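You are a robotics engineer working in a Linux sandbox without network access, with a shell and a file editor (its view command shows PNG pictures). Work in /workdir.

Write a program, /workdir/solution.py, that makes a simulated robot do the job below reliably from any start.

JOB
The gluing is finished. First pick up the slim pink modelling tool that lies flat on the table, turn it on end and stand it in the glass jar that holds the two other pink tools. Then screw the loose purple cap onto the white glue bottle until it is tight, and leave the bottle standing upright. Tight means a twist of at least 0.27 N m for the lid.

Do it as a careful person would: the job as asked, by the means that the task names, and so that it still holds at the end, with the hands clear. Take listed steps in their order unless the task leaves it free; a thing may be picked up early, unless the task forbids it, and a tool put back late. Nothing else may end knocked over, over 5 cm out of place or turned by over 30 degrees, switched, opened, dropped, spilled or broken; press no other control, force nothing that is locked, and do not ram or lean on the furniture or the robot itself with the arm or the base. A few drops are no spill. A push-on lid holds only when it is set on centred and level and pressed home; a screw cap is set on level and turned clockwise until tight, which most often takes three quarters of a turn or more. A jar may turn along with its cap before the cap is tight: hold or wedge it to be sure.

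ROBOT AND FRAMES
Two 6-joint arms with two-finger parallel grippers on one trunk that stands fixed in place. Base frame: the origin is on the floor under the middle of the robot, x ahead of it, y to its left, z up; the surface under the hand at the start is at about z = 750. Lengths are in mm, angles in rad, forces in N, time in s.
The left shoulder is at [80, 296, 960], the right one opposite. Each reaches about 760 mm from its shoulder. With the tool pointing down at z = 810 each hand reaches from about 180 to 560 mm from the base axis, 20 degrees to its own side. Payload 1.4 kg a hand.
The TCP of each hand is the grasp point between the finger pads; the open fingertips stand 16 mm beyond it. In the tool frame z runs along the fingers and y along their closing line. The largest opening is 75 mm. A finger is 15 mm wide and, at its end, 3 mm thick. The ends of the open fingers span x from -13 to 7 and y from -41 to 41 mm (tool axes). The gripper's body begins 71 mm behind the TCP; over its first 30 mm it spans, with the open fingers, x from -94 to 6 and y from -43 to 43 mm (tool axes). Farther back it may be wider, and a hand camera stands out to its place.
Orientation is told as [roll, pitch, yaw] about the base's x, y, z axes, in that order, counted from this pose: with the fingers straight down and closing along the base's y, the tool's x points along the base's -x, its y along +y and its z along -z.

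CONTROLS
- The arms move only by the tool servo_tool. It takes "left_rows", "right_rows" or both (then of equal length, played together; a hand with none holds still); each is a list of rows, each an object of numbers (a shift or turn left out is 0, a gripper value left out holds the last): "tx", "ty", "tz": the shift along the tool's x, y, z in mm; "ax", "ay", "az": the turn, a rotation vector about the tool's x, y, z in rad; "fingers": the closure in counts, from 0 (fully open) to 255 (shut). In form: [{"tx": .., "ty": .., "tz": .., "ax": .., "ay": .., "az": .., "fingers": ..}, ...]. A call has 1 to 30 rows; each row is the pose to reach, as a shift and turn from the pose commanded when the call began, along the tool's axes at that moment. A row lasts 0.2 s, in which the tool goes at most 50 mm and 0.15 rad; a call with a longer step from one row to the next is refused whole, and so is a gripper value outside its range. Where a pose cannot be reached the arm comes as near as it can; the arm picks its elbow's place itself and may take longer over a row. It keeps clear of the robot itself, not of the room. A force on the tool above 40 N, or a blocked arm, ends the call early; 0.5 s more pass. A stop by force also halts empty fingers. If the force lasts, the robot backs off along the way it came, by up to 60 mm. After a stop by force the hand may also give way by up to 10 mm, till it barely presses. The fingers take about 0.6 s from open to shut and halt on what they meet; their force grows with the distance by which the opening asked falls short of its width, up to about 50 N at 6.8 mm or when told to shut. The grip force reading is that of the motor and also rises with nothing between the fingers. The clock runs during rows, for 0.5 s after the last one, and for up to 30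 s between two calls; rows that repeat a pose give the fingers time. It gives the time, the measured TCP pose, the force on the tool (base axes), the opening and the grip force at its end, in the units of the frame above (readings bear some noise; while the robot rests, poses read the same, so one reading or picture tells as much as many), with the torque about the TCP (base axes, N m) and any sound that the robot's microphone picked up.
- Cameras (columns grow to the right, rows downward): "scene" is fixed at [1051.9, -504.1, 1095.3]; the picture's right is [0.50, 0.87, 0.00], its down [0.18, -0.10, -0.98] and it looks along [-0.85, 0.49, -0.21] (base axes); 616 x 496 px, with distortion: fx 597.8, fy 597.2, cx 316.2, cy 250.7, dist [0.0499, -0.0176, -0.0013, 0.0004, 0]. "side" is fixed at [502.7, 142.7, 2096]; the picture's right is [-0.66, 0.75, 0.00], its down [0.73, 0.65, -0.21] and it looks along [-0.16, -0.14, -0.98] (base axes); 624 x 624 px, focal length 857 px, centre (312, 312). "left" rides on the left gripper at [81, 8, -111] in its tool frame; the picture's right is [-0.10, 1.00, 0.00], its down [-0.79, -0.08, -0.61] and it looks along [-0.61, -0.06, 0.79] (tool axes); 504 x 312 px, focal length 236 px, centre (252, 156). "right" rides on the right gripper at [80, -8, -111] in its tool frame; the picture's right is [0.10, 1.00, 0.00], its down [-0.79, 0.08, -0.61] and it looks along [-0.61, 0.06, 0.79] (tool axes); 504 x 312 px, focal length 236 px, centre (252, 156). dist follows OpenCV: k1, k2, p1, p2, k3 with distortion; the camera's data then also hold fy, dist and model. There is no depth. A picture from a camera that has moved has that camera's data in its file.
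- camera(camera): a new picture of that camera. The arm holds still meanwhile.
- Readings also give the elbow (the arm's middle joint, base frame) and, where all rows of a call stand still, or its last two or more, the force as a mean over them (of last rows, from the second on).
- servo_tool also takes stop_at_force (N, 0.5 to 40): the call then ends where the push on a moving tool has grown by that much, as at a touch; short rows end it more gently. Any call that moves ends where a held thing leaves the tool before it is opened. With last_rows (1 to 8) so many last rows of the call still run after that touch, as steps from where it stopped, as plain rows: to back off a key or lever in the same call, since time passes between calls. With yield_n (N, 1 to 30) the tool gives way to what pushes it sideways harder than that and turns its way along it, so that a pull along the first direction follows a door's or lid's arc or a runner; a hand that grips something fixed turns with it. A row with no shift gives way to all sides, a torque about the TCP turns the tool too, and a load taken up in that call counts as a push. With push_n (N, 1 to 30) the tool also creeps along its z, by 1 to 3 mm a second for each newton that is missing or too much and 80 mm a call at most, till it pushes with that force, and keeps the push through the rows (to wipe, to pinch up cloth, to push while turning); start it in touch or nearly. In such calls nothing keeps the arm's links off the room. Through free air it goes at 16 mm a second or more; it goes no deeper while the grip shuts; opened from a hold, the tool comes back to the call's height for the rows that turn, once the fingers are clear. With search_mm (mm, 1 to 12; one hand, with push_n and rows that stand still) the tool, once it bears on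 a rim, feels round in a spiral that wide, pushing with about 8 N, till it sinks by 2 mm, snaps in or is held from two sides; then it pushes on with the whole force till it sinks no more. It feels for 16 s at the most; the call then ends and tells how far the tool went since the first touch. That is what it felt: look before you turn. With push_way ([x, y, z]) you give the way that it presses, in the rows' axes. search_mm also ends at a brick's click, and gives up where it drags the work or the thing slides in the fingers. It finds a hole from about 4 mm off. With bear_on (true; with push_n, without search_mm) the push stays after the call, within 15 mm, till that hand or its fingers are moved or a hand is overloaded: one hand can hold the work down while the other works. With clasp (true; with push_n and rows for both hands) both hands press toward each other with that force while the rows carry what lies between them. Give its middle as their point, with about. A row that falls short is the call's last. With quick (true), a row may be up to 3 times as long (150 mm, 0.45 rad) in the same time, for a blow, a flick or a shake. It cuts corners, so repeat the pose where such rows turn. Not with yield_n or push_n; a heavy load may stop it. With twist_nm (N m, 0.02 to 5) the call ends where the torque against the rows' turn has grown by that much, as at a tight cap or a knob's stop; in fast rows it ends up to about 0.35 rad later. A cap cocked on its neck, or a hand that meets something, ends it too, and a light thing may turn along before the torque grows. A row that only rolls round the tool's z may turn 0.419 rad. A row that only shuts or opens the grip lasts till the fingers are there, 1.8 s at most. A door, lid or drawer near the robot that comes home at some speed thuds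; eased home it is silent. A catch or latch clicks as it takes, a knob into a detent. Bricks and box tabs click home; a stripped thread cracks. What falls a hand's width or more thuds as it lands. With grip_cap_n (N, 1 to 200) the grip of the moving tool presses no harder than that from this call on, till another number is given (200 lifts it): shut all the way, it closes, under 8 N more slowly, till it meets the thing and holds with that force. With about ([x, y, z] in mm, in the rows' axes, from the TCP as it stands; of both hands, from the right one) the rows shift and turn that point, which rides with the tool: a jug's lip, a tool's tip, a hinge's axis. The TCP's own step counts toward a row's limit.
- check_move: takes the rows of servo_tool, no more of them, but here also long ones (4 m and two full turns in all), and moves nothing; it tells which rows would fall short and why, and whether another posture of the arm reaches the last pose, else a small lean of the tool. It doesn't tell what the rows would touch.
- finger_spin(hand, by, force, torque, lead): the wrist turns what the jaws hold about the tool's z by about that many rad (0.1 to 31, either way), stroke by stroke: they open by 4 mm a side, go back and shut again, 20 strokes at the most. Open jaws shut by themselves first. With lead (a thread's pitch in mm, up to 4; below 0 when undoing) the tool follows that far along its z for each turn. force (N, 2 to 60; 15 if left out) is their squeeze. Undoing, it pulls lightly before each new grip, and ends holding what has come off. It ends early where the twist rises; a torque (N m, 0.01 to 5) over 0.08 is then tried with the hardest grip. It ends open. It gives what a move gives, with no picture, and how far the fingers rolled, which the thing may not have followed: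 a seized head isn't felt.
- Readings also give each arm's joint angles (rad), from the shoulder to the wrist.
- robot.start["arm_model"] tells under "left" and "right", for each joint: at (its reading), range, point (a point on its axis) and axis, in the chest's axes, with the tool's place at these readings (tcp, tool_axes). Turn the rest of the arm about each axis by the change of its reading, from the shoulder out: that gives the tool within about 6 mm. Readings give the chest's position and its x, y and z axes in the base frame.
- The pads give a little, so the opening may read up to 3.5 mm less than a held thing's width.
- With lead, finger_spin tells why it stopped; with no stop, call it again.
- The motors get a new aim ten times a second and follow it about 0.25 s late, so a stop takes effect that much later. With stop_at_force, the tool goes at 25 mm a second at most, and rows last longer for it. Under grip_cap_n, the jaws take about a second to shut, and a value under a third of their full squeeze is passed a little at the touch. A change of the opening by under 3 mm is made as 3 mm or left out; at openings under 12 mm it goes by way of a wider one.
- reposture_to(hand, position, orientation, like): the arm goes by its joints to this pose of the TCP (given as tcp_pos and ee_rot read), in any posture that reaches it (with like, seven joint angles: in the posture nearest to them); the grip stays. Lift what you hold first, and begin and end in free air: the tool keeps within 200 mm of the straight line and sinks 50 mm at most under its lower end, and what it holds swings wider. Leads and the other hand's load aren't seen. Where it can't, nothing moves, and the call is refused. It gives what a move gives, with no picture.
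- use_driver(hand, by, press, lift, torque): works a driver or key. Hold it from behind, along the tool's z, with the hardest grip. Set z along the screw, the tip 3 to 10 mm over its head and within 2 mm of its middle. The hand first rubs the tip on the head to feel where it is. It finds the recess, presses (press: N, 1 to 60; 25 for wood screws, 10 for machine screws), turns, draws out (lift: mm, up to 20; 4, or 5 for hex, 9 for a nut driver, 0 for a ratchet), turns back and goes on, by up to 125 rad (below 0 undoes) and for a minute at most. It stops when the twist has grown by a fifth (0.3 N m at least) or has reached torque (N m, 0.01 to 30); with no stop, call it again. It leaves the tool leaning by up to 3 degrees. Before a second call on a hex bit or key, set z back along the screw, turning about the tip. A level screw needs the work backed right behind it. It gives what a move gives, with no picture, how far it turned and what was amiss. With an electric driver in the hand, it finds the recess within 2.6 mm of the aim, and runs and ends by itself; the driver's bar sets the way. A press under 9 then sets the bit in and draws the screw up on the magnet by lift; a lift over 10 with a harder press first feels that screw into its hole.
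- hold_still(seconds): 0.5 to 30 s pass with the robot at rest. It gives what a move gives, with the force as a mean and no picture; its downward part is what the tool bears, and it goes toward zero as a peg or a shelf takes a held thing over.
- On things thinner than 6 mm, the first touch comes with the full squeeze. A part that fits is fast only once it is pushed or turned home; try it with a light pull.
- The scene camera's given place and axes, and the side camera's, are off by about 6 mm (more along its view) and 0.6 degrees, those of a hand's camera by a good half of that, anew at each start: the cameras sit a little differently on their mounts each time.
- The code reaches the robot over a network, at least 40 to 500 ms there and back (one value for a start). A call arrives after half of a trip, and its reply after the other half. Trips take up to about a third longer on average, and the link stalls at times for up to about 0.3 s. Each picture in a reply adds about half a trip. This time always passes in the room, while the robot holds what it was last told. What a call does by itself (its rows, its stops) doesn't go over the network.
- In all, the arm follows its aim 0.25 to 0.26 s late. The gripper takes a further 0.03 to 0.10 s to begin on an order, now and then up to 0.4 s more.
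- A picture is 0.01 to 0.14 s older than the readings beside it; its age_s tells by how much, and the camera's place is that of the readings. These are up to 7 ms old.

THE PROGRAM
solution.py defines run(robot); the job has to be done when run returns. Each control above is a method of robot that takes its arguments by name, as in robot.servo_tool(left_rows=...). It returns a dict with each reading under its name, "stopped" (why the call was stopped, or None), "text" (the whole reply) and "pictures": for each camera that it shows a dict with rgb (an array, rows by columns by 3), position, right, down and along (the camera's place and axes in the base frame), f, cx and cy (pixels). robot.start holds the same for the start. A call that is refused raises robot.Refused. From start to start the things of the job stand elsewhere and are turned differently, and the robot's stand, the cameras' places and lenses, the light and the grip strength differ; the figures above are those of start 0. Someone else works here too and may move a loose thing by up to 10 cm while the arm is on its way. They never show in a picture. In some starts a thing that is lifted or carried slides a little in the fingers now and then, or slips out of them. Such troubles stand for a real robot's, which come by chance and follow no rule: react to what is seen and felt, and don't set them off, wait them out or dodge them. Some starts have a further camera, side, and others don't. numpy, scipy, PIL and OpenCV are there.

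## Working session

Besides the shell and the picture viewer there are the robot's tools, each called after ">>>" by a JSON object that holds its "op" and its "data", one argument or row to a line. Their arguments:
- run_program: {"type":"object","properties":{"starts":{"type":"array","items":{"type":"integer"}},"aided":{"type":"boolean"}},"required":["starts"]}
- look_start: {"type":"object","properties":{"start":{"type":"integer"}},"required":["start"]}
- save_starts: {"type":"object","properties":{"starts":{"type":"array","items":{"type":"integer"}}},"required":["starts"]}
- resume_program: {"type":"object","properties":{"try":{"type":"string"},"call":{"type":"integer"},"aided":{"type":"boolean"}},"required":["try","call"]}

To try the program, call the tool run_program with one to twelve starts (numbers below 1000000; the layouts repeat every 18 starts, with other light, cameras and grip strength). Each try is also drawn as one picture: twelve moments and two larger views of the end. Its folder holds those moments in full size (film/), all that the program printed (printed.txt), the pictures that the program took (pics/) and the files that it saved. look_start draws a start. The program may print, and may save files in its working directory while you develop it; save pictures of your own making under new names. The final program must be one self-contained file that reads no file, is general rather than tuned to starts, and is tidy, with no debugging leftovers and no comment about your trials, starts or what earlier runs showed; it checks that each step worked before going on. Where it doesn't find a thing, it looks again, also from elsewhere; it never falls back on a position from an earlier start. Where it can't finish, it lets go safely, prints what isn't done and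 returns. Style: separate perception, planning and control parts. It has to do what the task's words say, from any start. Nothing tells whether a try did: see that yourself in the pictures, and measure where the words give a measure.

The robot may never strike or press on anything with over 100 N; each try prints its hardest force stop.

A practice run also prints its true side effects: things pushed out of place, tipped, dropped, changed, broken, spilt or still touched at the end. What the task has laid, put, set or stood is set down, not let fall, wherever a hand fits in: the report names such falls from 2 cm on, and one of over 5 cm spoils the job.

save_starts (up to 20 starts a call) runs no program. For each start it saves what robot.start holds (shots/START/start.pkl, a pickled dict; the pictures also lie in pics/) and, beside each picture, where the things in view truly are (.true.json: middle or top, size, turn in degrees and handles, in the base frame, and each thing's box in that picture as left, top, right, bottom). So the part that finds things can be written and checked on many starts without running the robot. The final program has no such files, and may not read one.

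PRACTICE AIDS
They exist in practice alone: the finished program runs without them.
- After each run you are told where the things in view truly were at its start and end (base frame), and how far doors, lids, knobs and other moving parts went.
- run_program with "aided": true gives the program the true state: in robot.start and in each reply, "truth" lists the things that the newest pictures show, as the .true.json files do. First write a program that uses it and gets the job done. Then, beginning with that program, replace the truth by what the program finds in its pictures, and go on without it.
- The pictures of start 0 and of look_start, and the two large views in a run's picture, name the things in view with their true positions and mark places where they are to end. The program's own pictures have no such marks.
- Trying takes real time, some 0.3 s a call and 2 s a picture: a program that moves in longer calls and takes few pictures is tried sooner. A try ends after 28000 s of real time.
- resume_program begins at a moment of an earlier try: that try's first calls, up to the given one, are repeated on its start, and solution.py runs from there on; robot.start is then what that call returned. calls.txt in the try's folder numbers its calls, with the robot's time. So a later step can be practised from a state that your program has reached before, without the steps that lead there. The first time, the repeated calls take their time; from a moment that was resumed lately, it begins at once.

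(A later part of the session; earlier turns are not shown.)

```bash
cd /workdir && cat src/00_head.py src/10_geometry.py src/20_views.py src/21_calib.py
```

```text
"""Stand the modelling tool in the glass jar, then screw the cap onto the glue bottle."""

from itertools import combinations, product

import cv2
import numpy as np
from scipy import ndimage
from scipy.optimize import least_squares
from scipy.spatial import cKDTree
from scipy.spatial.distance import cdist
from scipy.spatial.transform import Rotation

TABLE_Z = 750.0
CELL = 4.0
MAP_X = np.arange(200.0, 780.0, CELL)
MAP_Y = np.arange(-520.0, 460.0, CELL)
# ---------------------------------------------------------------------------
# Geometry and kinematics
# ---------------------------------------------------------------------------

UP = np.array([0.0, 0.0, 1.0])
POINTING_DOWN = np.diag([-1.0, 1.0, -1.0])
JOINTS = [0, 1, 3, 4, 5, 6]          # the readings that belong to real joints


def unit(v):
    return v / np.linalg.norm(v, axis=-1, keepdims=True)


def heading(angle):
    return np.array([np.cos(angle), np.sin(angle), 0.0])


def azimuth(v):
    return np.arctan2(v[1], v[0])


def wrap(angle):
    return (angle + np.pi) % (2 * np.pi) - np.pi


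def turn(rotvec):
    return cv2.Rodrigues(np.asarray(rotvec, float))[0]


def rotvec(matrix):
    return Rotation.from_matrix(matrix).as_rotvec()


def at_height(point, z):
    return np.array([point[0], point[1], z], float)


def apart(a, b):
    """Distance in plan view."""
    return float(np.hypot(a[0] - b[0], a[1] - b[1]))


def hand_axes(yaw, pitch=0.0, roll=0.0):
    """Hand axes with the body toward `yaw`; pitch swings the fingers that way."""
    return turn(yaw * UP) @ turn([0, -pitch, 0]) @ turn([roll, 0, 0]) @ POINTING_DOWN


def ring(centre, radius, count=48):
    a = np.arange(count) * 2 * np.pi / count
    return centre + radius * np.stack([np.cos(a), np.sin(a), 0 * a], 1)


class Pose:
    """A position and a set of axes."""

    def __init__(self, p, R):
        self.p, self.R = np.array(p, float), np.array(R, float)

    def world(self, local):
        return self.p + np.asarray(local, float) @ self.R.T

    def local(self, world):
        return (np.asarray(world, float) - self.p) @ self.R

    def shifted(self, offset):
        return Pose(self.p + offset, self.R)

    def turned(self, vector, about):
        R = turn(vector)
        return Pose(about + R @ (self.p - about), R @ self.R)

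    def toward(self, other, share):
        return Pose(self.p + share * (other.p - self.p),
                    turn(share * rotvec(other.R @ self.R.T)) @ self.R)

    def distance(self, other, lever):
        """The way to another pose in mm, or the turn to it counted at a lever, whichever is more."""
        return max(np.linalg.norm(other.p - self.p), lever * np.linalg.norm(rotvec(self.R.T @ other.R)))

    @staticmethod
    def placing(local, world, R):
        """The pose with axes R that has its point `local` at `world`."""
        return Pose(world - R @ np.asarray(local, float), R)


class Chain:
    """The nominal joint chain of one arm, with closed-form inverse kinematics."""

    def __init__(self, model, chest):
        self.q0 = np.array(model["at"])[JOINTS]
        self.limits = np.array(model["range"])[JOINTS]
        self.points = np.array(model["point"])[JOINTS] + chest
        self.axes = unit(np.array(model["axis"])[JOINTS])
        self.home = Pose(np.array(model["tcp"]) + chest,
                         Rotation.from_matrix(np.array(model["tool_axes"]).T).as_matrix())
        self.base = self.points[0]
        gap = self.points[5] - self.points[4]
        self.wrist = self.home.local(self.points[4] + self.axes[4] * (gap @ self.axes[4]))
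        self.out = np.cross(self.axes[1], UP)
        upper, fore = self.points[2] - self.points[1], self.points[3] - self.points[2]
        self.lengths = np.linalg.norm([upper, fore, self.home.world(self.wrist) - self.points[3]], axis=1)
        self.signs = np.sign([self.axes[0, 2], 1, 1, 1, self.axes[4] @ self.out,
                              self.axes[5] @ self.home.R[:, 2]])
        self.angles0 = self._angles(self.home)[0]

    def links(self, q):
        """Hand pose, joint points and joint axes."""
        R, t, points, axes = np.eye(3), np.zeros(3), [], []
        for point, axis, angle in zip(self.points, self.axes, q - self.q0):
            points.append(R @ point + t)
            axes.append(R @ axis)
            R = R @ turn(axis * angle)
            t = points[-1] - R @ point
        return Pose(R @ self.home.p + t, R @ self.home.R), np.array(points), np.array(axes)

    def forward(self, q):
        return self.links(q)[0]

    def clip(self, q):
        return np.clip(q, self.limits[:, 0] + [0, 0, 0.1, 0, 0, 0] + 0.005, self.limits[:, 1] - 0.005)

    def travel(self, a, b):
        """The length in mm of a move in joint space."""
        poses = [self.forward(q) for q in np.linspace(a, b, 2 + int(abs(a - b).max() / 0.3))]
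        return (len(poses) - 1) * max(u.distance(v, 220) for u, v in zip(poses, poses[1:]))

    def loads(self, q):
        """A measure of the weight that each joint bears."""
        slopes = np.cumsum(q[..., 1:4] - self.q0[1:4] + self.angles0[1:4], -1)
        return np.sin(slopes) @ [[0, 1, 0, 0, 0, 0], [0, 0.63, 1, 0, 0, 0], [0, 0.2, 0.33, 1, 0, 0]]

    def _angles(self, pose):
        """Geometric joint angles for a pose, and the spare reach in mm."""
        upper, fore, drop = self.lengths
        wrist = pose.world(self.wrist) - self.base
        az = azimuth(wrist)
        out, side = heading(az), heading(az + np.pi / 2)
        z = pose.R[:, 2]
        slope = np.arctan2(z @ out, z[2]) % (2 * np.pi)
        shoulder = self.points[1] - self.base
        r = wrist @ out - drop * np.sin(slope) - shoulder @ self.out
        h = wrist[2] - drop * np.cos(slope) - shoulder[2]
        span = np.hypot(r, h)
        bend = np.arccos(np.clip((span ** 2 - upper ** 2 - fore ** 2) / (2 * upper * fore), -1, 1))
        lift = np.arctan2(r, h) - np.arctan2(fore * np.sin(bend), upper + fore * np.cos(bend))
        motor = (UP * np.sin(slope) - out * np.cos(slope)) @ pose.R
        angles = [az, lift, bend, slope - lift - bend, np.arcsin(np.clip(z @ side, -1, 1)),
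                  np.arctan2(motor[1], -motor[0])]
        return np.array(angles), upper + fore - span

    def inverse(self, pose):
        """Joint angles for a pose, or None beyond the arm's reach."""
        angles, spare = self._angles(pose)
        return self.q0 + self.signs * (angles - self.angles0) if spare > 0 else None


class Arm:
    """An arm with its calibration, which turns joint readings into true poses."""

    # joint offsets, base shift, camera shift, camera turn, sag of the shoulder, elbow and wrist
    MEAN = np.array([0, -.02, -.016, .03, 0, 0, 8, 0, -3, 0, 0, 0, 0, 0, 0, .013, .013, .004], float)
    SPREAD = np.array([.012, .015, .015, .04, .03, .05, 8, 6, 5, 4, 4, 4, .006, .006, .006, .006, .006, .006])

    def __init__(self, name, start, camera):
        self.name = name
        self.chain = Chain(start["arm_model"][name], np.array(start["chest position"]))
        self.params = self.MEAN.copy()
        self.camera, self.table_colour, self.fingertips = camera, None, []

    def offsets(self, q, params):
        """True joint angles minus their readings."""
        return params[:6] + np.r_[0, params[15:18], 0, 0] * self.chain.loads(q)

    def links(self, q, params=None):
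        params = self.params if params is None else params
        pose, points, axes = self.chain.links(q + self.offsets(q, params))
        return pose.shifted(params[6:9]), points + params[6:9], axes

    def pose(self, q, params=None):
        return self.links(q, params)[0]

    def mount(self, params):
        """The camera's pose in the hand's frame."""
        return Pose(self.camera.p + params[9:12], turn(params[12:15]) @ self.camera.R)

    def camera_pose(self, q, params=None):
        params = self.params if params is None else params
        hand, mount = self.pose(q, params), self.mount(params)
        return Pose(hand.world(mount.p), hand.R @ mount.R)

    def fingertip_misses(self, params):
        """How far the camera sees its own fingertips from where it should, in standard errors."""
        mount = self.mount(params)
        local = np.array([mount.local(point) for point, _ in self.fingertips]).reshape(-1, 3)
        seen = np.array([ray[:2] for _, ray in self.fingertips]).reshape(-1, 2)
        return ((local[:, :2] / local[:, 2:] - seen) / 0.0012).ravel()

    def solve(self, pose):
        """Joint readings that give a true pose, or None."""
        q = self.chain.inverse(pose.shifted(-self.params[6:9]))
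        return None if q is None else q - self.offsets(q, self.params)

    def slack(self, q):
        """Least distance to a joint's end in rad; a straight elbow counts as an end."""
        if q is None:
            return -1.0
        limits = self.chain.limits
        return float(min((q - limits[:, 0]).min(), (limits[:, 1] - q).min(), q[2] - 0.45))
# ---------------------------------------------------------------------------
# Perception: pictures from the hands, and calibration of the arms from them
# ---------------------------------------------------------------------------

class View:
    """A hand camera's picture, with the joint readings at which it was taken."""

    def __init__(self, picture, arm, q, gap):
        self.rgb = np.ascontiguousarray(picture["rgb"], np.uint8)
        self.f, self.centre = picture["f"], np.array([picture["cx"], picture["cy"]]) - 0.5
        self.arm, self.q, self.gap = arm, q, gap
        levels = np.log(self.rgb.astype(np.float32) + 8)
        self.logs = np.dstack([levels[..., 0] - levels[..., 1], levels[..., 2] - levels[..., 1], levels.mean(2)])
        self.update()

    def update(self):
        """Take over the arm's present calibration."""
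        self.hand, self.camera = self.arm.pose(self.q), self.arm.camera_pose(self.q)
        self.free = self._unobstructed()

    @property
    def tint(self):
        """Redness, blueness and brightness, counted from those of the table."""
        return self.logs - self.arm.table_colour

    def _unobstructed(self):
        mask = np.ones(self.rgb.shape[:2], np.uint8)
        finger = FINGER[:, :3] + [0, self.gap / 2, 0]
        body = [[x, y, z] for x in (-100, 8) for y in (-48, 48) for z in (-64, -90)]
        parts = [body] + [part * [1, side, 1] for side in (1, -1)
                          for part in (finger[finger[:, 2] > -30], finger[finger[:, 2] < -20])]
        for part in parts:
            outline = cv2.convexHull(np.round(self.project(self.hand.world(part))).astype(np.int32))
            cv2.fillConvexPoly(mask, outline, 0)
        return cv2.erode(mask, np.ones((9, 9), np.uint8))

    def project(self, points):
        local = self.camera.local(points)
        return self.centre + self.f * local[..., :2] / np.maximum(local[..., 2:], 1e-3)

    def directions(self, pixels):
        """Rays through pixels, in the camera's frame."""
        flat = (np.asarray(pixels, float) - self.centre) / self.f
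        return np.concatenate([flat, np.ones_like(flat[..., :1])], -1)

    def rays(self, pixels):
        return unit(self.directions(pixels) @ self.camera.R.T)

    def on_level(self, pixels, z):
        rays = self.rays(pixels)
        return self.camera.p + rays * (z - self.camera.p[2]) / np.minimum(rays[..., 2:], -1e-3)

    def slide(self, point, z):
        """Move a point along its line of sight to a height."""
        return self.on_level(self.project(point), z)

    def sample(self, image, points):
        """Values of an image at base-frame points, and whether those are in view."""
        pixels = self.project(points).clip(-99, 9999).astype(np.float32)
        shape = pixels.shape[:-1]
        if pixels.ndim != 3:
            pixels = pixels.reshape(-1, shape[-1], 2)
        values = cv2.remap(image, pixels, None, cv2.INTER_LINEAR, borderMode=cv2.BORDER_REPLICATE)
        seen = cv2.remap(self.free, pixels, None, cv2.INTER_NEAREST) > 0
        return values.reshape(shape + image.shape[2:]), seen.reshape(shape)
PLAN_STEP = 1.25
PLAN = np.stack(np.broadcast_arrays(np.arange(MAP_X[0], MAP_X[-1], PLAN_STEP)[:, None],
                                    np.arange(MAP_Y[0], MAP_Y[-1], PLAN_STEP), TABLE_Z + 1), -1)


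def plan_point(cells):
    """Base-frame points of (column, row) places in a plan view."""
    return PLAN[0, 0] + PLAN_STEP * np.c_[cells[:, 1], cells[:, 0], np.zeros(len(cells))]


def footprint(view, points):
    """How many mm of the table one pixel covers there."""
    reach = np.linalg.norm(points - view.camera.p, axis=-1)
    return view.camera.local(points)[..., 2] * reach / (view.f * (view.camera.p[2] - TABLE_Z))


def plan_view(view):
    """The table's texture as seen from above, and where it is seen sharply enough."""
    values, seen = view.sample(view.logs[..., 2].copy(), PLAN)
    seen &= footprint(view, PLAN) < 3.8
    texture = cv2.GaussianBlur(values, (0, 0), 0.9) - cv2.GaussianBlur(values, (0, 0), 5)
    return texture, cv2.erode(seen.astype(np.uint8), np.ones((15, 15), np.uint8))


def rough_sightings(views):
    """Rows of (spot, view, column, row) for spots that two views share; needs no calibration."""
    sift, found, rows = cv2.SIFT_create(500, contrastThreshold=0.02), [], []
    for texture, seen in map(plan_view, views):
        keys, codes = sift.detectAndCompute((128 + 140 * texture).clip(0, 255).astype(np.uint8), seen)
        found.append((plan_point(np.array([k.pt for k in keys]).reshape(-1, 2)), codes,
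                      np.radians([k.angle for k in keys])))
    for i, j in combinations(range(len(views)), 2):
        (a, codes_a, angles_a), (b, codes_b, angles_b) = found[i], found[j]
        if min(len(a), len(b)) < 3:
            continue
        cost = cdist(codes_a, codes_b)
        cost[(cdist(a, b) > 90) | (abs(wrap(angles_a[:, None] - angles_b)) > 0.5)] = 420
        best, ranked = cost.argmin(1), np.sort(cost, 1)
        mutual = cost.argmin(0)[best] == np.arange(len(a))
        for k in np.flatnonzero(mutual & (ranked[:, 0] < 0.72 * np.minimum(ranked[:, 1], 420))):
            spot = len(rows) // 2
            rows += [(spot, i, *views[i].project(a[k])), (spot, j, *views[j].project(b[best[k]]))]
    return np.array(rows).reshape(-1, 4)


def peak_offset(left, middle, right):
    return 0.5 * (left - right) / (left - 2 * middle + right - 1e-9)


def fine_sightings(views, search, half=6):
    """The same for many views at once, by correlation with their common plan view."""
    textures, masks = map(np.array, zip(*map(plan_view, views)))
    count, edge, rows = masks.sum(0, dtype=int), half + search, []
    ranked = np.sort(np.where(masks, textures, np.float32(9)), 0)
    common = sum(np.take_along_axis(ranked, k.clip(0)[None], 0)[0] for k in (count // 2, (count - 1) // 2)) / 2
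    common[count == 0] = 0
    inner = np.zeros_like(masks[0])
    inner[edge:-edge, edge:-edge] = count[edge:-edge, edge:-edge] >= 2
    corners = cv2.goodFeaturesToTrack(np.tanh(common * 8), 700, 0.002, 8, mask=inner, blockSize=5)
    for spot, (x, y) in enumerate(corners.reshape(-1, 2).astype(int)):
        patch = common[y - half:y + half + 1, x - half:x + half + 1]
        for i in np.flatnonzero(masks[:, y, x]):
            score = cv2.matchTemplate(textures[i, y - edge:y + edge + 1, x - edge:x + edge + 1],
                                      patch, cv2.TM_CCOEFF_NORMED)
            _, top, _, (u, v) = cv2.minMaxLoc(score)
            if top > 0.72 and 0 < u < 2 * search and 0 < v < 2 * search:
                cell = [x + u - search + peak_offset(*score[v, u - 1:u + 2]),
                        y + v - search + peak_offset(*score[v - 1:v + 2, u])]
                rows.append((spot, i, *views[i].project(plan_point(np.array([cell]))[0])))
    return np.array(rows).reshape(-1, 4)


class Bundle:
    """Sightings of spots on or just above the table, and the arms' errors that explain them."""

    def __init__(self, views, sightings):
        spots = sightings[:, 0].astype(int)
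        sightings = sightings[np.bincount(spots)[spots] > 1]
        self.views, self.arms = views, list(dict.fromkeys(view.arm for view in views))
        self.spot = np.unique(sightings[:, 0], return_inverse=True)[1]
        self.view = sightings[:, 1].astype(int)
        self.rays = np.array([views[i].directions(row[2:]) for i, row in zip(self.view, sightings)])
        self.grain = np.array([footprint(views[i], views[i].on_level(row[2:], TABLE_Z))
                               for i, row in zip(self.view, sightings)])
        self.weight, self.flatness = np.ones(len(self.spot)), np.ones(self.spot.max() + 1)

    def _params(self, x):
        return dict(zip(self.arms, Arm.MEAN + Arm.SPREAD * x.reshape(len(self.arms), -1)))

    def _misses(self, x):
        """How far each ray passes its spot in mm, and the spots' heights."""
        params = self._params(x)
        cameras = [view.arm.camera_pose(view.q, params[view.arm]) for view in self.views]
        places = np.array([camera.p for camera in cameras])[self.view]
        rays = np.einsum("nij,nj->ni", np.array([camera.R for camera in cameras])[self.view], self.rays)
        slopes = rays[:, :2] / np.minimum(rays[:, 2:], -0.05)
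        lines = np.c_[places[:, :2] + slopes * (TABLE_Z + 1 - places[:, 2:]), slopes]

        def total(values):
            return np.bincount(self.spot, values * self.weight)

        lines -= (np.array([total(column) for column in lines.T]) / total(1)).T[self.spot]
        hits, slopes = lines[:, :2], lines[:, 2:]
        heights = -total((hits * slopes).sum(1)) / (total((slopes ** 2).sum(1)) + self.flatness)
        return hits + slopes * heights[self.spot, None], heights

    def _residuals(self, x):
        misses, heights = self._misses(x)
        return np.concatenate([(misses * np.sqrt(self.weight)[:, None]).ravel(), heights * np.sqrt(self.flatness), x]
                              + [arm.fingertip_misses(params) for arm, params in self._params(x).items()])

    def adjust(self, noises):
        """Refit with ever less tolerance (in pixels); gives the number of sightings that agree."""
        x = np.concatenate([(arm.params - Arm.MEAN) / Arm.SPREAD for arm in self.arms])
        for noise in noises:
            spread = noise * self.grain
            for _ in range(3):
                misses, heights = self._misses(x)
                self.weight = 1 / (spread ** 2 + (misses ** 2).sum(1) / 2)
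                self.flatness = 0.5 / (4 * noise ** 2 + heights ** 2 * np.where(heights > 0, 2, 0.3))
            x = least_squares(self._residuals, x, max_nfev=2).x
        for arm, params in self._params(x).items():
            arm.params = params
        for view in self.views:
            view.update()
        return int((np.linalg.norm(self._misses(x)[0], axis=1) < 0.7 * self.grain).sum())


def note_table_colour(views):
    """Keep the table's colour as each camera sees it."""
    points, seen_by = PLAN[60:360:8, ::8], {}
    for view in views:
        colours, seen = view.sample(view.logs, points)
        seen_by.setdefault(view.arm, []).append(colours[seen & (footprint(view, points) < 3)])
    for arm, colours in seen_by.items():
        arm.table_colour = np.median(np.vstack(colours), 0)


def note_fingertips(views):
    """Find the tips of the open fingers in the views of one hand."""
    outline = np.array([[-21.7, 0.3, -3], [-8.6, 0.3, 13], [4.7, 0.3, 16], [4.7, 3.1, 16], [7, 5.8, -10]])
    view, light = views[0], np.mean([view.logs[..., 2] for view in views], 0)
    for side in (1, -1):
        points = (outline + [0, np.mean([v.gap for v in views]) / 2, 0]) * [1, side, 1]
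        corners = view.project(view.hand.world(points))
        edges = list(zip(corners, corners[1:], (8, 6, 4, 14)))
        pixels = np.vstack([np.linspace(a, b, 2 * n + 1)[1::2] for a, b, n in edges])
        normals = np.vstack([[side * unit(b - a)[::-1] * [1, -1]] * n for a, b, n in edges])
        shift = np.zeros(2)
        for span in (16, 1.5):
            shifts = shift + np.stack(np.meshgrid(*[np.linspace(-span, span, 33)] * 2), -1).reshape(-1, 1, 2)
            inside, outside = (cv2.remap(light, (shifts + pixels + d * normals).astype(np.float32), None,
                                         cv2.INTER_LINEAR) for d in (-1, 1))
            scores = np.tanh(2 * (outside - inside)).mean(1)
            shift = shifts[scores.argmax(), 0]
        if scores.max() > 0.4:
            view.arm.fingertips.append((points[1], view.directions(corners[1] + shift)))


def calibrate(views):
    """Calibrate the arms from overlapping views of the table; gives the number of good sightings."""
    for arm in {view.arm for view in views if not view.arm.fingertips}:
        note_fingertips([view for view in views if view.arm is arm and view.gap > 73])
    Bundle(views, rough_sightings(views)).adjust((12, 6, 3, 1.5, 1))
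    note_table_colour(views)
    Bundle(views, fine_sightings(views, 5)).adjust((1, 0.5, 0.4))
    return Bundle(views, fine_sightings(views, 4)).adjust((0.4, 0.3, 0.3, 0.3))
```

```bash
cd /workdir && cat src/22_things.py src/23_heights.py
```

```text
# ---------------------------------------------------------------------------
# Perception: the things of the job
# ---------------------------------------------------------------------------

CAP_RADIUS, CAP_HEIGHT = 15.0, 18.0
CAP_LOOSE, CAP_SUNK = 11.5, 14.0                                 # how far the loose and the tight cap go over the neck
BOTTLE_RADIUS, BOTTLE_HEIGHT = 27.0, 153.0
BOTTLE_OUTLINE = [(-38, 27), (-28, 22), (-19, 16), (8, 15)]      # height over the mouth, radius
LIP_RADII = 10.6, 12.1                                           # inside and outside of its mouth
COLLAR_DEPTH, BAND_DEPTH = 19.0, 66.0                            # how far under the mouth its purple rings lie
JAR_RADIUS, JAR_RIM_RADIUS, JAR_HEIGHT = 35.0, 30.5, 114.0
TOOL_LENGTH, TOOL_RADIUS = 163.0, 4.2
SEARCH = PLAN[::2, ::2]
SEARCH_STEP = 2 * PLAN_STEP


def ramp(values, zero, one):
    return np.clip((values - zero) / (one - zero), 0, 1)


def purple(view):
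    red, blue, light = cv2.split(view.tint)
    return ramp(blue, 0.1, 0.6) * ramp(red, -0.16, -0.03) * ramp(red, 0.45, 0.32) * ramp(light, 0.7, 0.45)


def pink(view):
    red, blue, _ = cv2.split(view.tint)
    return ramp(red, 0.15, 0.35) * ramp(blue, 0.25, 0.5)


def white(view):
    red, _, light = cv2.split(view.tint)
    return ramp(light, -0.1, 0.5) * ramp(red, 0.1, 0.0) * ramp(red, -0.5, -0.35)


def lightness(view):
    return view.tint[..., 2].copy()


def magenta(view):
    return view.tint[..., :2].sum(2).clip(0, 1.3)


def dark_lines(view):
    light = lightness(view)
    return ramp(cv2.morphologyEx(light, cv2.MORPH_BLACKHAT, np.ones((7, 7), np.uint8)), 0.05, 0.7)


def purple_lines(view):
    """Purple stripes on white."""
    red, blue, light = cv2.split(view.tint)
    kernel = np.ones((9, 9), np.uint8)
    return (ramp(cv2.morphologyEx(light, cv2.MORPH_BLACKHAT, kernel), 0.05, 0.6)
            * ramp(cv2.morphologyEx(red + blue, cv2.MORPH_TOPHAT, kernel), 0.05, 0.3) * ramp(blue, 0.1, 0.3))


def level_map(views, feature, height):
    """A feature's mean over the views, on a level at some height over the table."""
    points, total, count = SEARCH + (height - 1) * UP, 0, 0
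    for view in views:
        values, seen = view.sample(feature(view), points)
        weight = seen * ramp(footprint(view, SEARCH), 6, 3)
        total, count = total + values * weight, count + weight
    return (total / (count + min(1.5, 0.15 * len(views)))).astype(np.float32)


def ring_mean(values, inner, outer):
    """Mean of a level map over a ring round each of its cells."""
    span = np.arange(-int(outer / SEARCH_STEP) - 1, int(outer / SEARCH_STEP) + 2) * SEARCH_STEP
    radius = np.hypot(span, span[:, None])
    kernel = ramp(radius, inner - 1.25, inner + 1.25) * ramp(radius, outer + 1.25, outer - 1.25)
    return cv2.filter2D(values, -1, kernel / kernel.sum())


def peak(scores, near=None, within=130.0):
    """The place and value of a level map's greatest value."""
    if near is not None:
        scores = np.where(np.linalg.norm(SEARCH[..., :2] - near[:2], axis=2) < within, scores, -1)
    cell = np.unravel_index(scores.argmax(), scores.shape)
    return at_height(SEARCH[cell], TABLE_Z), float(scores[cell])


def fit_shape(views, marks, start, spans, grain=2.0):
    """Shift a shape until it fits the views best; gives its place and the quality of the fit.

    marks(view) lists (image, rows of points, weights of the rows): the weighted sums should be high all along.
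    """
    parts = []
    for view in views:
        distance = np.linalg.norm(view.camera.p - start)
        for image, points, weights in marks(view):
            seen = view.sample(image, start + points)[1].all(0) if points.size else np.zeros(1, bool)
            if seen.any():
                parts.append((view, image, points[:, seen], np.array(weights), (200 / distance) ** 2, seen.mean()))
    if not parts:
        return start, 0.0
    place, counts = np.array(start, float), np.ceil(np.array(spans) / grain)
    for step in grain * np.array([1, 0.4, 0.15, 0.06]):
        places = place + step * np.stack(np.meshgrid(*[np.arange(-n, n + 1) for n in counts]), -1).reshape(-1, 3)
        counts, scores = counts.clip(0, 3), 0
        for view, image, points, weights, trust, share in parts:
            values = view.sample(image, places[:, None] + points.reshape(-1, 3))[0]
            scores = scores + trust * share * np.tanh(weights @ values.reshape(len(places), len(weights), -1)).mean(1)
        place = places[scores.argmax()]
    return place, float(scores.max() / sum(part[4] * part[5] for part in parts))


def facing(view, centre, count=32):
    """Outward normals round an upright thing, and how far the camera stands out along each."""
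    normals = ring(np.zeros(3), 1, count)
    return normals, normals @ (view.camera.p - centre)


def edge_width(view, centre):
    return 1.1 * np.linalg.norm(view.camera.p - centre) / view.f


def fit_cap(views, foot, spans=(6, 6, 0)):
    """The middle of the underside of the upright cap."""
    def marks(view):
        normals, out = facing(view, foot)
        lift, width = np.where(out > CAP_RADIUS, 0, CAP_HEIGHT)[:, None] * UP, 1.3 * edge_width(view, foot)
        return [(magenta(view), np.array([normals * (CAP_RADIUS + d) + lift for d in (-width, width)]), (2, -2))]
    return fit_shape(views, marks, foot, spans)


def find_cap(views, near=None):
    top = level_map(views, purple, CAP_HEIGHT)
    foot, score = peak(ring_mean(top, -9, CAP_RADIUS - 2) - ring_mean(top, CAP_RADIUS + 8, CAP_RADIUS + 16), near)
    return fit_cap(views, foot)[0] if score > 0.4 else None


def fit_bottle(views, mouth, spans=(6, 6, 6)):
    """The middle of the bottle's open mouth."""
    def marks(view):
        normals, out = facing(view, mouth)
        stripes, light, width = purple_lines(view), lightness(view), edge_width(view, mouth)
        return [(0.6 * light, np.array([normals * (9.8 + d) for d in (-width, width)]), (-1, 1)),
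                (stripes, normals[None, out > 14] * 14.3 - COLLAR_DEPTH * UP, (1,)),
                (stripes, normals[None, out > 60] * BOTTLE_RADIUS - BAND_DEPTH * UP, (1,))]
    return fit_shape(views, marks, mouth, spans)


def fit_lip(view, mouth):
    """The same more finely, at a known height, from the thin bright lip round the mouth."""
    def marks(view):
        return [(lightness(view), np.array([ring(0 * UP, radius + d) for d in (-0.6, 0.6)]), (-4 * rise, 4 * rise))
                for radius, rise in zip(LIP_RADII, (1, -1))]
    return fit_shape([view], marks, mouth, (5, 5, 0), grain=1.0)


def fit_capped(views, mouth, spans=(6, 6, 4)):
    """The same with the cap on."""
    def marks(view):
        normals, out = facing(view, mouth)
        lift = np.where(out > CAP_RADIUS, -COLLAR_DEPTH, CAP_HEIGHT - CAP_SUNK)[:, None] * UP
        width = 1.6 * edge_width(view, mouth)
        return [(purple(view), np.array([normals * (CAP_RADIUS + d) + lift for d in (-width, width)]), (1, -1)),
                (purple_lines(view), normals[None, out > 60] * BOTTLE_RADIUS - BAND_DEPTH * UP, (0.5,))]
    return fit_shape(views, marks, mouth, spans)


def fit_band(view, mouth):
    """The same from the purple band round its body, seen from the side."""
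    def marks(view):
        ahead, width = azimuth(view.camera.p - mouth), edge_width(view, mouth)
        face = np.array([heading(ahead + angle) for angle in np.linspace(-1.1, 1.1, 12)]) * BOTTLE_RADIUS
        edge = np.arccos(BOTTLE_RADIUS / apart(view.camera.p, mouth))
        sides = np.array([heading(ahead + side * edge) for side in (-1, 1)])
        return [(purple(view), np.array([face + (rise - BAND_DEPTH) * UP for rise in (-7, -3, 3, 7)]), (-0.3, 0.3, 0.3, -0.3)),
                (purple(view), np.array([sides * (BOTTLE_RADIUS + d) - BAND_DEPTH * UP for d in (-width, width)]), (0.4, -0.4))]
    for spans in ((20, 20, 12), (4, 4, 4)):
        mouth, quality = fit_shape([view], marks, mouth, spans)
    return mouth, quality


def is_capped(views, mouth):
    top = ring(mouth + (CAP_HEIGHT - CAP_SUNK) * UP, CAP_RADIUS / 2)[None]
    values, seen = map(np.array, zip(*(view.sample(purple(view), top) for view in views)))
    return (values * seen).sum() > 0.5 * seen.sum()


def find_bottle(views, near=None):
    stripes = (ring_mean(level_map(views, purple_lines, BOTTLE_HEIGHT - BAND_DEPTH), BOTTLE_RADIUS - 3, BOTTLE_RADIUS + 3)
               + ring_mean(level_map(views, purple_lines, BOTTLE_HEIGHT - COLLAR_DEPTH), 12, 17))
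    body = ring_mean(level_map(views, white, BOTTLE_HEIGHT - 40), -9, BOTTLE_RADIUS - 5)
    foot, score = peak(stripes * body, near)
    DBG['bottle'] = score, peak(np.where(np.linalg.norm(SEARCH - foot, axis=2) > 30, stripes * body, 0))[1]
    mouth = foot + BOTTLE_HEIGHT * UP
    return (fit_capped if is_capped(views, mouth) else fit_bottle)(views, mouth)[0] if score > 0.05 else None


def fit_jar(views, rim, spans=(6, 6, 5)):
    """The middle of the jar's rim."""
    def marks(view):
        return [(dark_lines(view), ring(np.zeros(3), JAR_RIM_RADIUS, 48)[None], (1,))]
    return fit_shape(views, marks, rim, spans)


def find_jar(views, near=None):
    lines = level_map(views, dark_lines, JAR_HEIGHT)
    rim = ring_mean(lines, JAR_RIM_RADIUS - 2, JAR_RIM_RADIUS + 2) - ring_mean(lines, 37, 44)
    tools = sum(ring_mean(level_map(views, pink, height) ** 2, -9, JAR_RIM_RADIUS) for height in (70, 95, 120))
    foot, score = peak(rim * np.sqrt(tools.clip(0)), near)
    DBG['jar'] = score, peak(np.where(np.linalg.norm(SEARCH - foot, axis=2) > 12, rim * np.sqrt(tools.clip(0)), 0))[1]
    return fit_jar(views, foot + JAR_HEIGHT * UP)[0] if score > 0.04 else None


class Rod:
    """Where the modelling tool is: its middle, and the direction of its length."""

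    def __init__(self, centre, axis):
        self.centre, self.axis = np.array(centre, float), unit(np.array(axis, float))

    def at(self, along):
        return self.centre + np.multiply.outer(along, self.axis)

    def seen_from(self, pose):
        return Rod(pose.local(self.centre), self.axis @ pose.R)

    def out_of(self, pose):
        return Rod(pose.world(self.centre), pose.R @ self.axis)


def rosy(view):
    red, blue, _ = cv2.split(view.tint)
    return ramp(blue + 0.7 * red, 0.08, 0.5) * ramp(red, -0.1, 0.05)


def cross_sections(view, points, axis, offsets):
    """Redness and blueness at offsets across a thin line, less those of its flanks; and where it is in view."""
    image = view.tint[..., :2].clip([-0.15, -0.1], [0.3, 0.4]).astype(np.float32)
    across = unit(np.cross(axis, points.reshape(-1, 3).mean(0) - view.camera.p))
    values, seen = zip(*(view.sample(image, points + offset * across) for offset in (-8, 8, *offsets)))
    lit = view.sample(lightness(view), points)[0] > -0.75            # not hidden by a hand's dark fingers
    return np.array(values[2:]) - (values[0] + values[1]) / 2, np.all(seen[2:], 0) & lit


def tool_parts(along):
    """One on the tool's pink handle, and one on all of it with its white ends."""
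    return np.stack([ramp(abs(along), 45, 42), ramp(abs(along), TOOL_LENGTH / 2 + 1, TOOL_LENGTH / 2 - 6)], -1)


def swing_rod(views, trusts, rod, sideways, sway):
    """The rod with both its ends shifted sideways, by up to `sway`, to where it fits the views best."""
    along, offsets = np.arange(-78.0, 79, 3), np.linspace(-sway, sway, 17)
    look = tool_parts(along) @ [[0.17, 0.05], [-0.08, 0.11]]
    shifts = np.array(list(product(offsets, repeat=len(sideways)))) @ sideways
    shifts = shifts[np.linalg.norm(shifts, axis=1) < sway + 1e-6]
    lines = np.array(list(product(offsets, repeat=2))) @ [0.5 - along / 156, 0.5 + along / 156]
    scores = -6e-4 * cdist(shifts, shifts) ** 2 - 1e-4 * cdist(shifts, -shifts)
    for view, trust in zip(views, trusts):
        across = unit(np.cross(rod.axis, rod.centre - view.camera.p))
        values, seen = cross_sections(view, rod.at(along) + np.multiply.outer(lines, across), rod.axis, (-3, -1, 1, 3))
        table = ((values.mean(0) * look).sum(2) * seen).sum(1).reshape(17, 17)
        index = 8 + 8 * (shifts @ across) / sway
        scores += trust * ndimage.map_coordinates(table, np.meshgrid(index, index, indexing="ij"), order=1, mode="nearest")
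    ends = rod.at([-78, 78]) + shifts[list(np.unravel_index(scores.argmax(), scores.shape))]
    return Rod(ends.mean(0), ends[1] - ends[0])


def fit_tool(views, rod, sideways, sway=8.0, slide=20.0):
    """Swing a rod's ends in the `sideways` directions and slide it till it fits; gives it and the fit's quality."""
    trusts = [(200 / np.linalg.norm(view.camera.p - rod.centre)) ** 2 for view in views]
    for scale in (1, 0.4, 0.15):
        rod = swing_rod(views, trusts, rod, sideways, scale * sway)
        along, total, weight = np.arange(-115.0, 116), 0, 1e-6
        for view, trust in zip(views, trusts):
            values, seen = cross_sections(view, rod.at(along)[None], rod.axis, (-3, -1.5, 0, 1.5, 3))
            total, weight = total + trust * seen.T * ramp(values.max(0)[0], 0.03, 0.11), weight + trust * seen.T
        profile, weight = ndimage.grey_closing(total / weight, (7, 1)), weight.clip(0, 1)
        shifts = np.arange(-slide, slide + 0.1, 0.5)
        misses = (weight * (profile - tool_parts(along - shifts[:, None])) ** 2).sum((1, 2))
        shift = shifts[(misses + 0.003 * shifts ** 2).argmin()]
        rod = Rod(rod.at(shift), rod.axis)
    blank = (weight * (tool_parts(along - shift) ** 2 + profile ** 2)).sum()
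    return rod, float((blank - misses.min()) / (blank + 12))


def find_tool(views, near=None):
    """The tool where it lies flat on the table."""
    ridge = cv2.morphologyEx(level_map(views, rosy, TOOL_RADIUS), cv2.MORPH_TOPHAT, np.ones((7, 7), np.uint8))
    span, found = np.arange(-18, 19) * SEARCH_STEP, []
    for angle in np.radians(np.arange(0, 180, 4)):
        along, across = (span[:, None] * np.cos(a) + span * np.sin(a) for a in (angle, angle + np.pi / 2))
        line, flanks = ((abs(along) < 42) * ramp(abs(abs(across) - offset), 3.5, 1) for offset in (0, 10))
        kernel = line / line.sum() - flanks / flanks.sum()
        found.append((*peak(cv2.filter2D(np.sqrt(ridge), -1, kernel), near), angle))
    foot, score, angle = max(found, key=lambda row: row[1])
    rod, quality = fit_tool(views, Rod(foot + TOOL_RADIUS * UP, heading(angle)), [heading(angle + np.pi / 2)])
    DBG['tool'] = score, max([0]+[r[1] for r in found if apart(r[0], foot) > 50]), quality
    return rod if score + quality > 1.33 else None


DBG={}
# ---------------------------------------------------------------------------
# Perception: the heights of everything else
# ---------------------------------------------------------------------------

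SHRINK = 0.6                                                     # size of the pictures used for stereo
SWEEP = TABLE_Z + 380 - 1 / np.linspace(1 / 386, 1 / 135, 96)    # heights that stereo tries
LEVELS = TABLE_Z + CELL * np.arange(100)
LITTER_HEIGHT = 12.0                                             # stereo misses what is lower than this
GRID = np.stack(np.broadcast_arrays(MAP_X[:, None], MAP_Y, 0.0), -1)


def level_homography(view, z):
    """From (x, y, 1) on a level to the pixels of a shrunk view."""
    lens = np.array([[view.f, 0, view.centre[0] + 0.5], [0, view.f, view.centre[1] + 0.5], [0, 0, 1]])
    shrink = np.array([[SHRINK, 0, -0.5], [0, SHRINK, -0.5], [0, 0, 1]])
    return shrink @ lens @ view.camera.R.T @ np.c_[np.eye(3)[:, :2], z * UP - view.camera.p]


def shrunk(view):
    light = cv2.resize(view.logs[..., 2] + 0.5 * view.logs[..., 0], None, None, SHRINK, SHRINK, cv2.INTER_AREA)
    return light, cv2.resize(view.free, light.shape[::-1], interpolation=cv2.INTER_NEAREST)


def stereo_points(view, others):
    """Base-frame points on the edges in a view, by matching them with other views."""
    light, free = shrunk(view)
    edges = np.nonzero(cv2.Canny((light * 50).clip(0, 255).astype(np.uint8), 10, 22, L2gradient=True) * free)

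    def local_mean(image):
        return cv2.blur(image, (5, 5))[edges]

    mean = local_mean(light)
    variance = local_mean(light * light) - mean ** 2
    scores = np.zeros((len(others), len(SWEEP), len(mean)), np.float32)
    for j, other in enumerate(others):
        images = shrunk(other)
        for k, z in enumerate(SWEEP):
            warp = level_homography(other, z) @ np.linalg.inv(level_homography(view, z))
            copy, seen = (cv2.warpPerspective(image, warp, light.shape[::-1], flags=cv2.WARP_INVERSE_MAP | way)
                          for image, way in zip(images, (cv2.INTER_LINEAR, cv2.INTER_NEAREST)))
            level = local_mean(copy)
            spread = variance + local_mean(copy * copy) - level ** 2 + 0.25 * (mean - level) ** 2 + 1e-3
            scores[j, k] = 2 * seen[edges] * (local_mean(copy * light) - mean * level) / spread
    scores = np.sort(scores, 0)[-2:].mean(0)
    best, top = scores.argmax(0), scores.max(0)
    rival = np.where(abs(np.arange(len(SWEEP))[:, None] - best) > 4, scores, 0).max(0)
    points = view.on_level((np.c_[edges[::-1]] + 0.5) / SHRINK - 0.5, SWEEP[best][:, None])
    return points[(top > 0.62) & (top > rival + 0.05) & (top > scores[:3].max(0) + 0.08)]


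def stereo_solids(views):
    """Cells (x, y, level) in which several views agree on an edge."""
    clouds = []
    for view in views:
        baselines = np.array([np.linalg.norm(other.camera.p - view.camera.p) for other in views])
        clouds.append(stereo_points(view, [views[i] for i in baselines.argsort() if baselines[i] > 35][:6]))
    points = np.vstack(clouds)
    points = points[sum(cKDTree(cloud).query(points)[0] < 4.5 for cloud in clouds) >= 3]
    cells = np.round((points - GRID[0, 0] - TABLE_Z * UP) / CELL).astype(int)
    solid = np.zeros(GRID.shape[:2] + LEVELS.shape, bool)
    solid[tuple(cells[((cells >= 0) & (cells < solid.shape)).all(1)].T)] = True
    return solid


def thin_things(view):
    """Where a view differs from its close surroundings."""
    image = (view.logs * [100, 100, 45] + [128, 128, 0]).clip(0, 255).astype(np.uint8)
    contrast = np.linalg.norm(cv2.GaussianBlur(image.astype(np.float32), (0, 0), 0.7) - cv2.medianBlur(image, 21), axis=2)
    return cv2.dilate(ramp(contrast, 6, 14), np.ones((3, 3), np.uint8))


def rods(views, solid):
    """Cells of thin things that rise from tall solids: nearly every view shows something there."""
    votes, count = np.zeros((2,) + solid.shape, np.float32)
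    for view in views:
        image = thin_things(view)
        for k in np.flatnonzero((LEVELS > TABLE_Z + 95) & (LEVELS < TABLE_Z + 245)):
            values, seen = view.sample(image, GRID + LEVELS[k] * UP)
            seen &= np.linalg.norm(GRID + LEVELS[k] * UP - view.camera.p, axis=2) < 430
            votes[..., k] += seen * values
            count[..., k] += seen
    parts = ndimage.label(votes > 0.74 * (count + 1.5), np.ones((3, 3, 3)))[0]
    return np.isin(parts, parts[solid & (parts > 0)])


def height_map(views):
    solid = stereo_solids(views)
    solid |= rods(views, solid)
    groups = ndimage.label(ndimage.maximum_filter(solid, 3), np.ones((3, 3, 3)))[0]
    solid &= np.bincount(groups[solid], minlength=groups.max() + 1)[groups] > 3
    heights = (solid * LEVELS).max(2).clip(TABLE_Z)
    tall = np.where(heights > TABLE_Z + 190, heights, 0)         # fewer views see these: give them room
    return np.maximum(ndimage.grey_closing(heights, 3), ndimage.maximum_filter(tall, 7))


def bare_map(views, shade):
    """Cells in which the table looks bare, or at most `shade` darker."""
    votes, points = 0, GRID + TABLE_Z * UP
    for view in views:
        values, seen = view.sample(cv2.GaussianBlur(view.tint, (0, 0), 1), points)
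        red, blue, light = cv2.split(values)
        bare = (np.hypot(red, blue) < 0.1 + 0.15 * shade) & (light < 0.45) & (light > -shade)
        votes = votes + (seen & (footprint(view, points) < 3)) * np.where(bare, 1, -0.6)
    return votes > 0


def pale_map(views):
    """Cells in which something small and pale lies on the table, such as a cord, a bead or a crumb."""
    samples = [view.sample(np.float32(view.tint @ [-0.33, 0.67, 1]), SEARCH) for view in views]
    hidden = [~seen | (footprint(view, SEARCH) > 3) for view, (_, seen) in zip(views, samples)]
    blue = np.ma.median(np.ma.array([values for values, _ in samples], mask=hidden), 0).filled(0)
    points = SEARCH[blue - ndimage.median_filter(blue, 17) > 0.2]
    pale = np.zeros(GRID.shape[:2], bool)
    pale[tuple(np.round((points - GRID[0, 0])[:, :2] / CELL).astype(int).T)] = True
    return pale


def litter_heights(views, cells):
    """Heights for what lies in some cells, too low for stereo: about half its width.

    A small patch with nothing pale about it is only a stain.
    """
    pale, strange = cells & pale_map(views), cells & ~bare_map(views, 0.9)
    litter = ndimage.binary_propagation(pale | large_parts(strange, 18), np.ones((3, 3)), pale | strange)
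    widths = ndimage.maximum_filter(ndimage.distance_transform_edt(litter, CELL), 5)
    return TABLE_Z + np.minimum(widths - 1, LITTER_HEIGHT) * (ndimage.grey_closing(litter, 3) & cells)


def large_parts(cells, least):
    parts = ndimage.label(cells, np.ones((3, 3)))[0]
    return cells & (np.bincount(parts.ravel())[parts] >= least)


def table_top(views):
    """The cells that lie on the table."""
    large = large_parts(ndimage.binary_opening(bare_map(views, 0.4), np.ones((7, 7))), 600)
    outline = cv2.convexHull(cv2.findNonZero(large.astype(np.uint8)))
    return cv2.fillConvexPoly(np.zeros(large.shape, np.uint8), outline, 1) > 0


def jar_contents(views, rim):
    """Points on the pink tools that stand in the jar, counted from the middle of its rim."""
    across, down = np.arange(-39, 40, 3.0), np.arange(8 - JAR_HEIGHT, 40, 3.0)
    points = np.stack(np.meshgrid(across, across, down), -1)
    samples = [view.sample(pink(view), rim + points) for view in views]
    share = sum(values * seen for values, seen in samples) / (1 + sum(seen for _, seen in samples))
    return points[share > 0.6 * share.max()]
```

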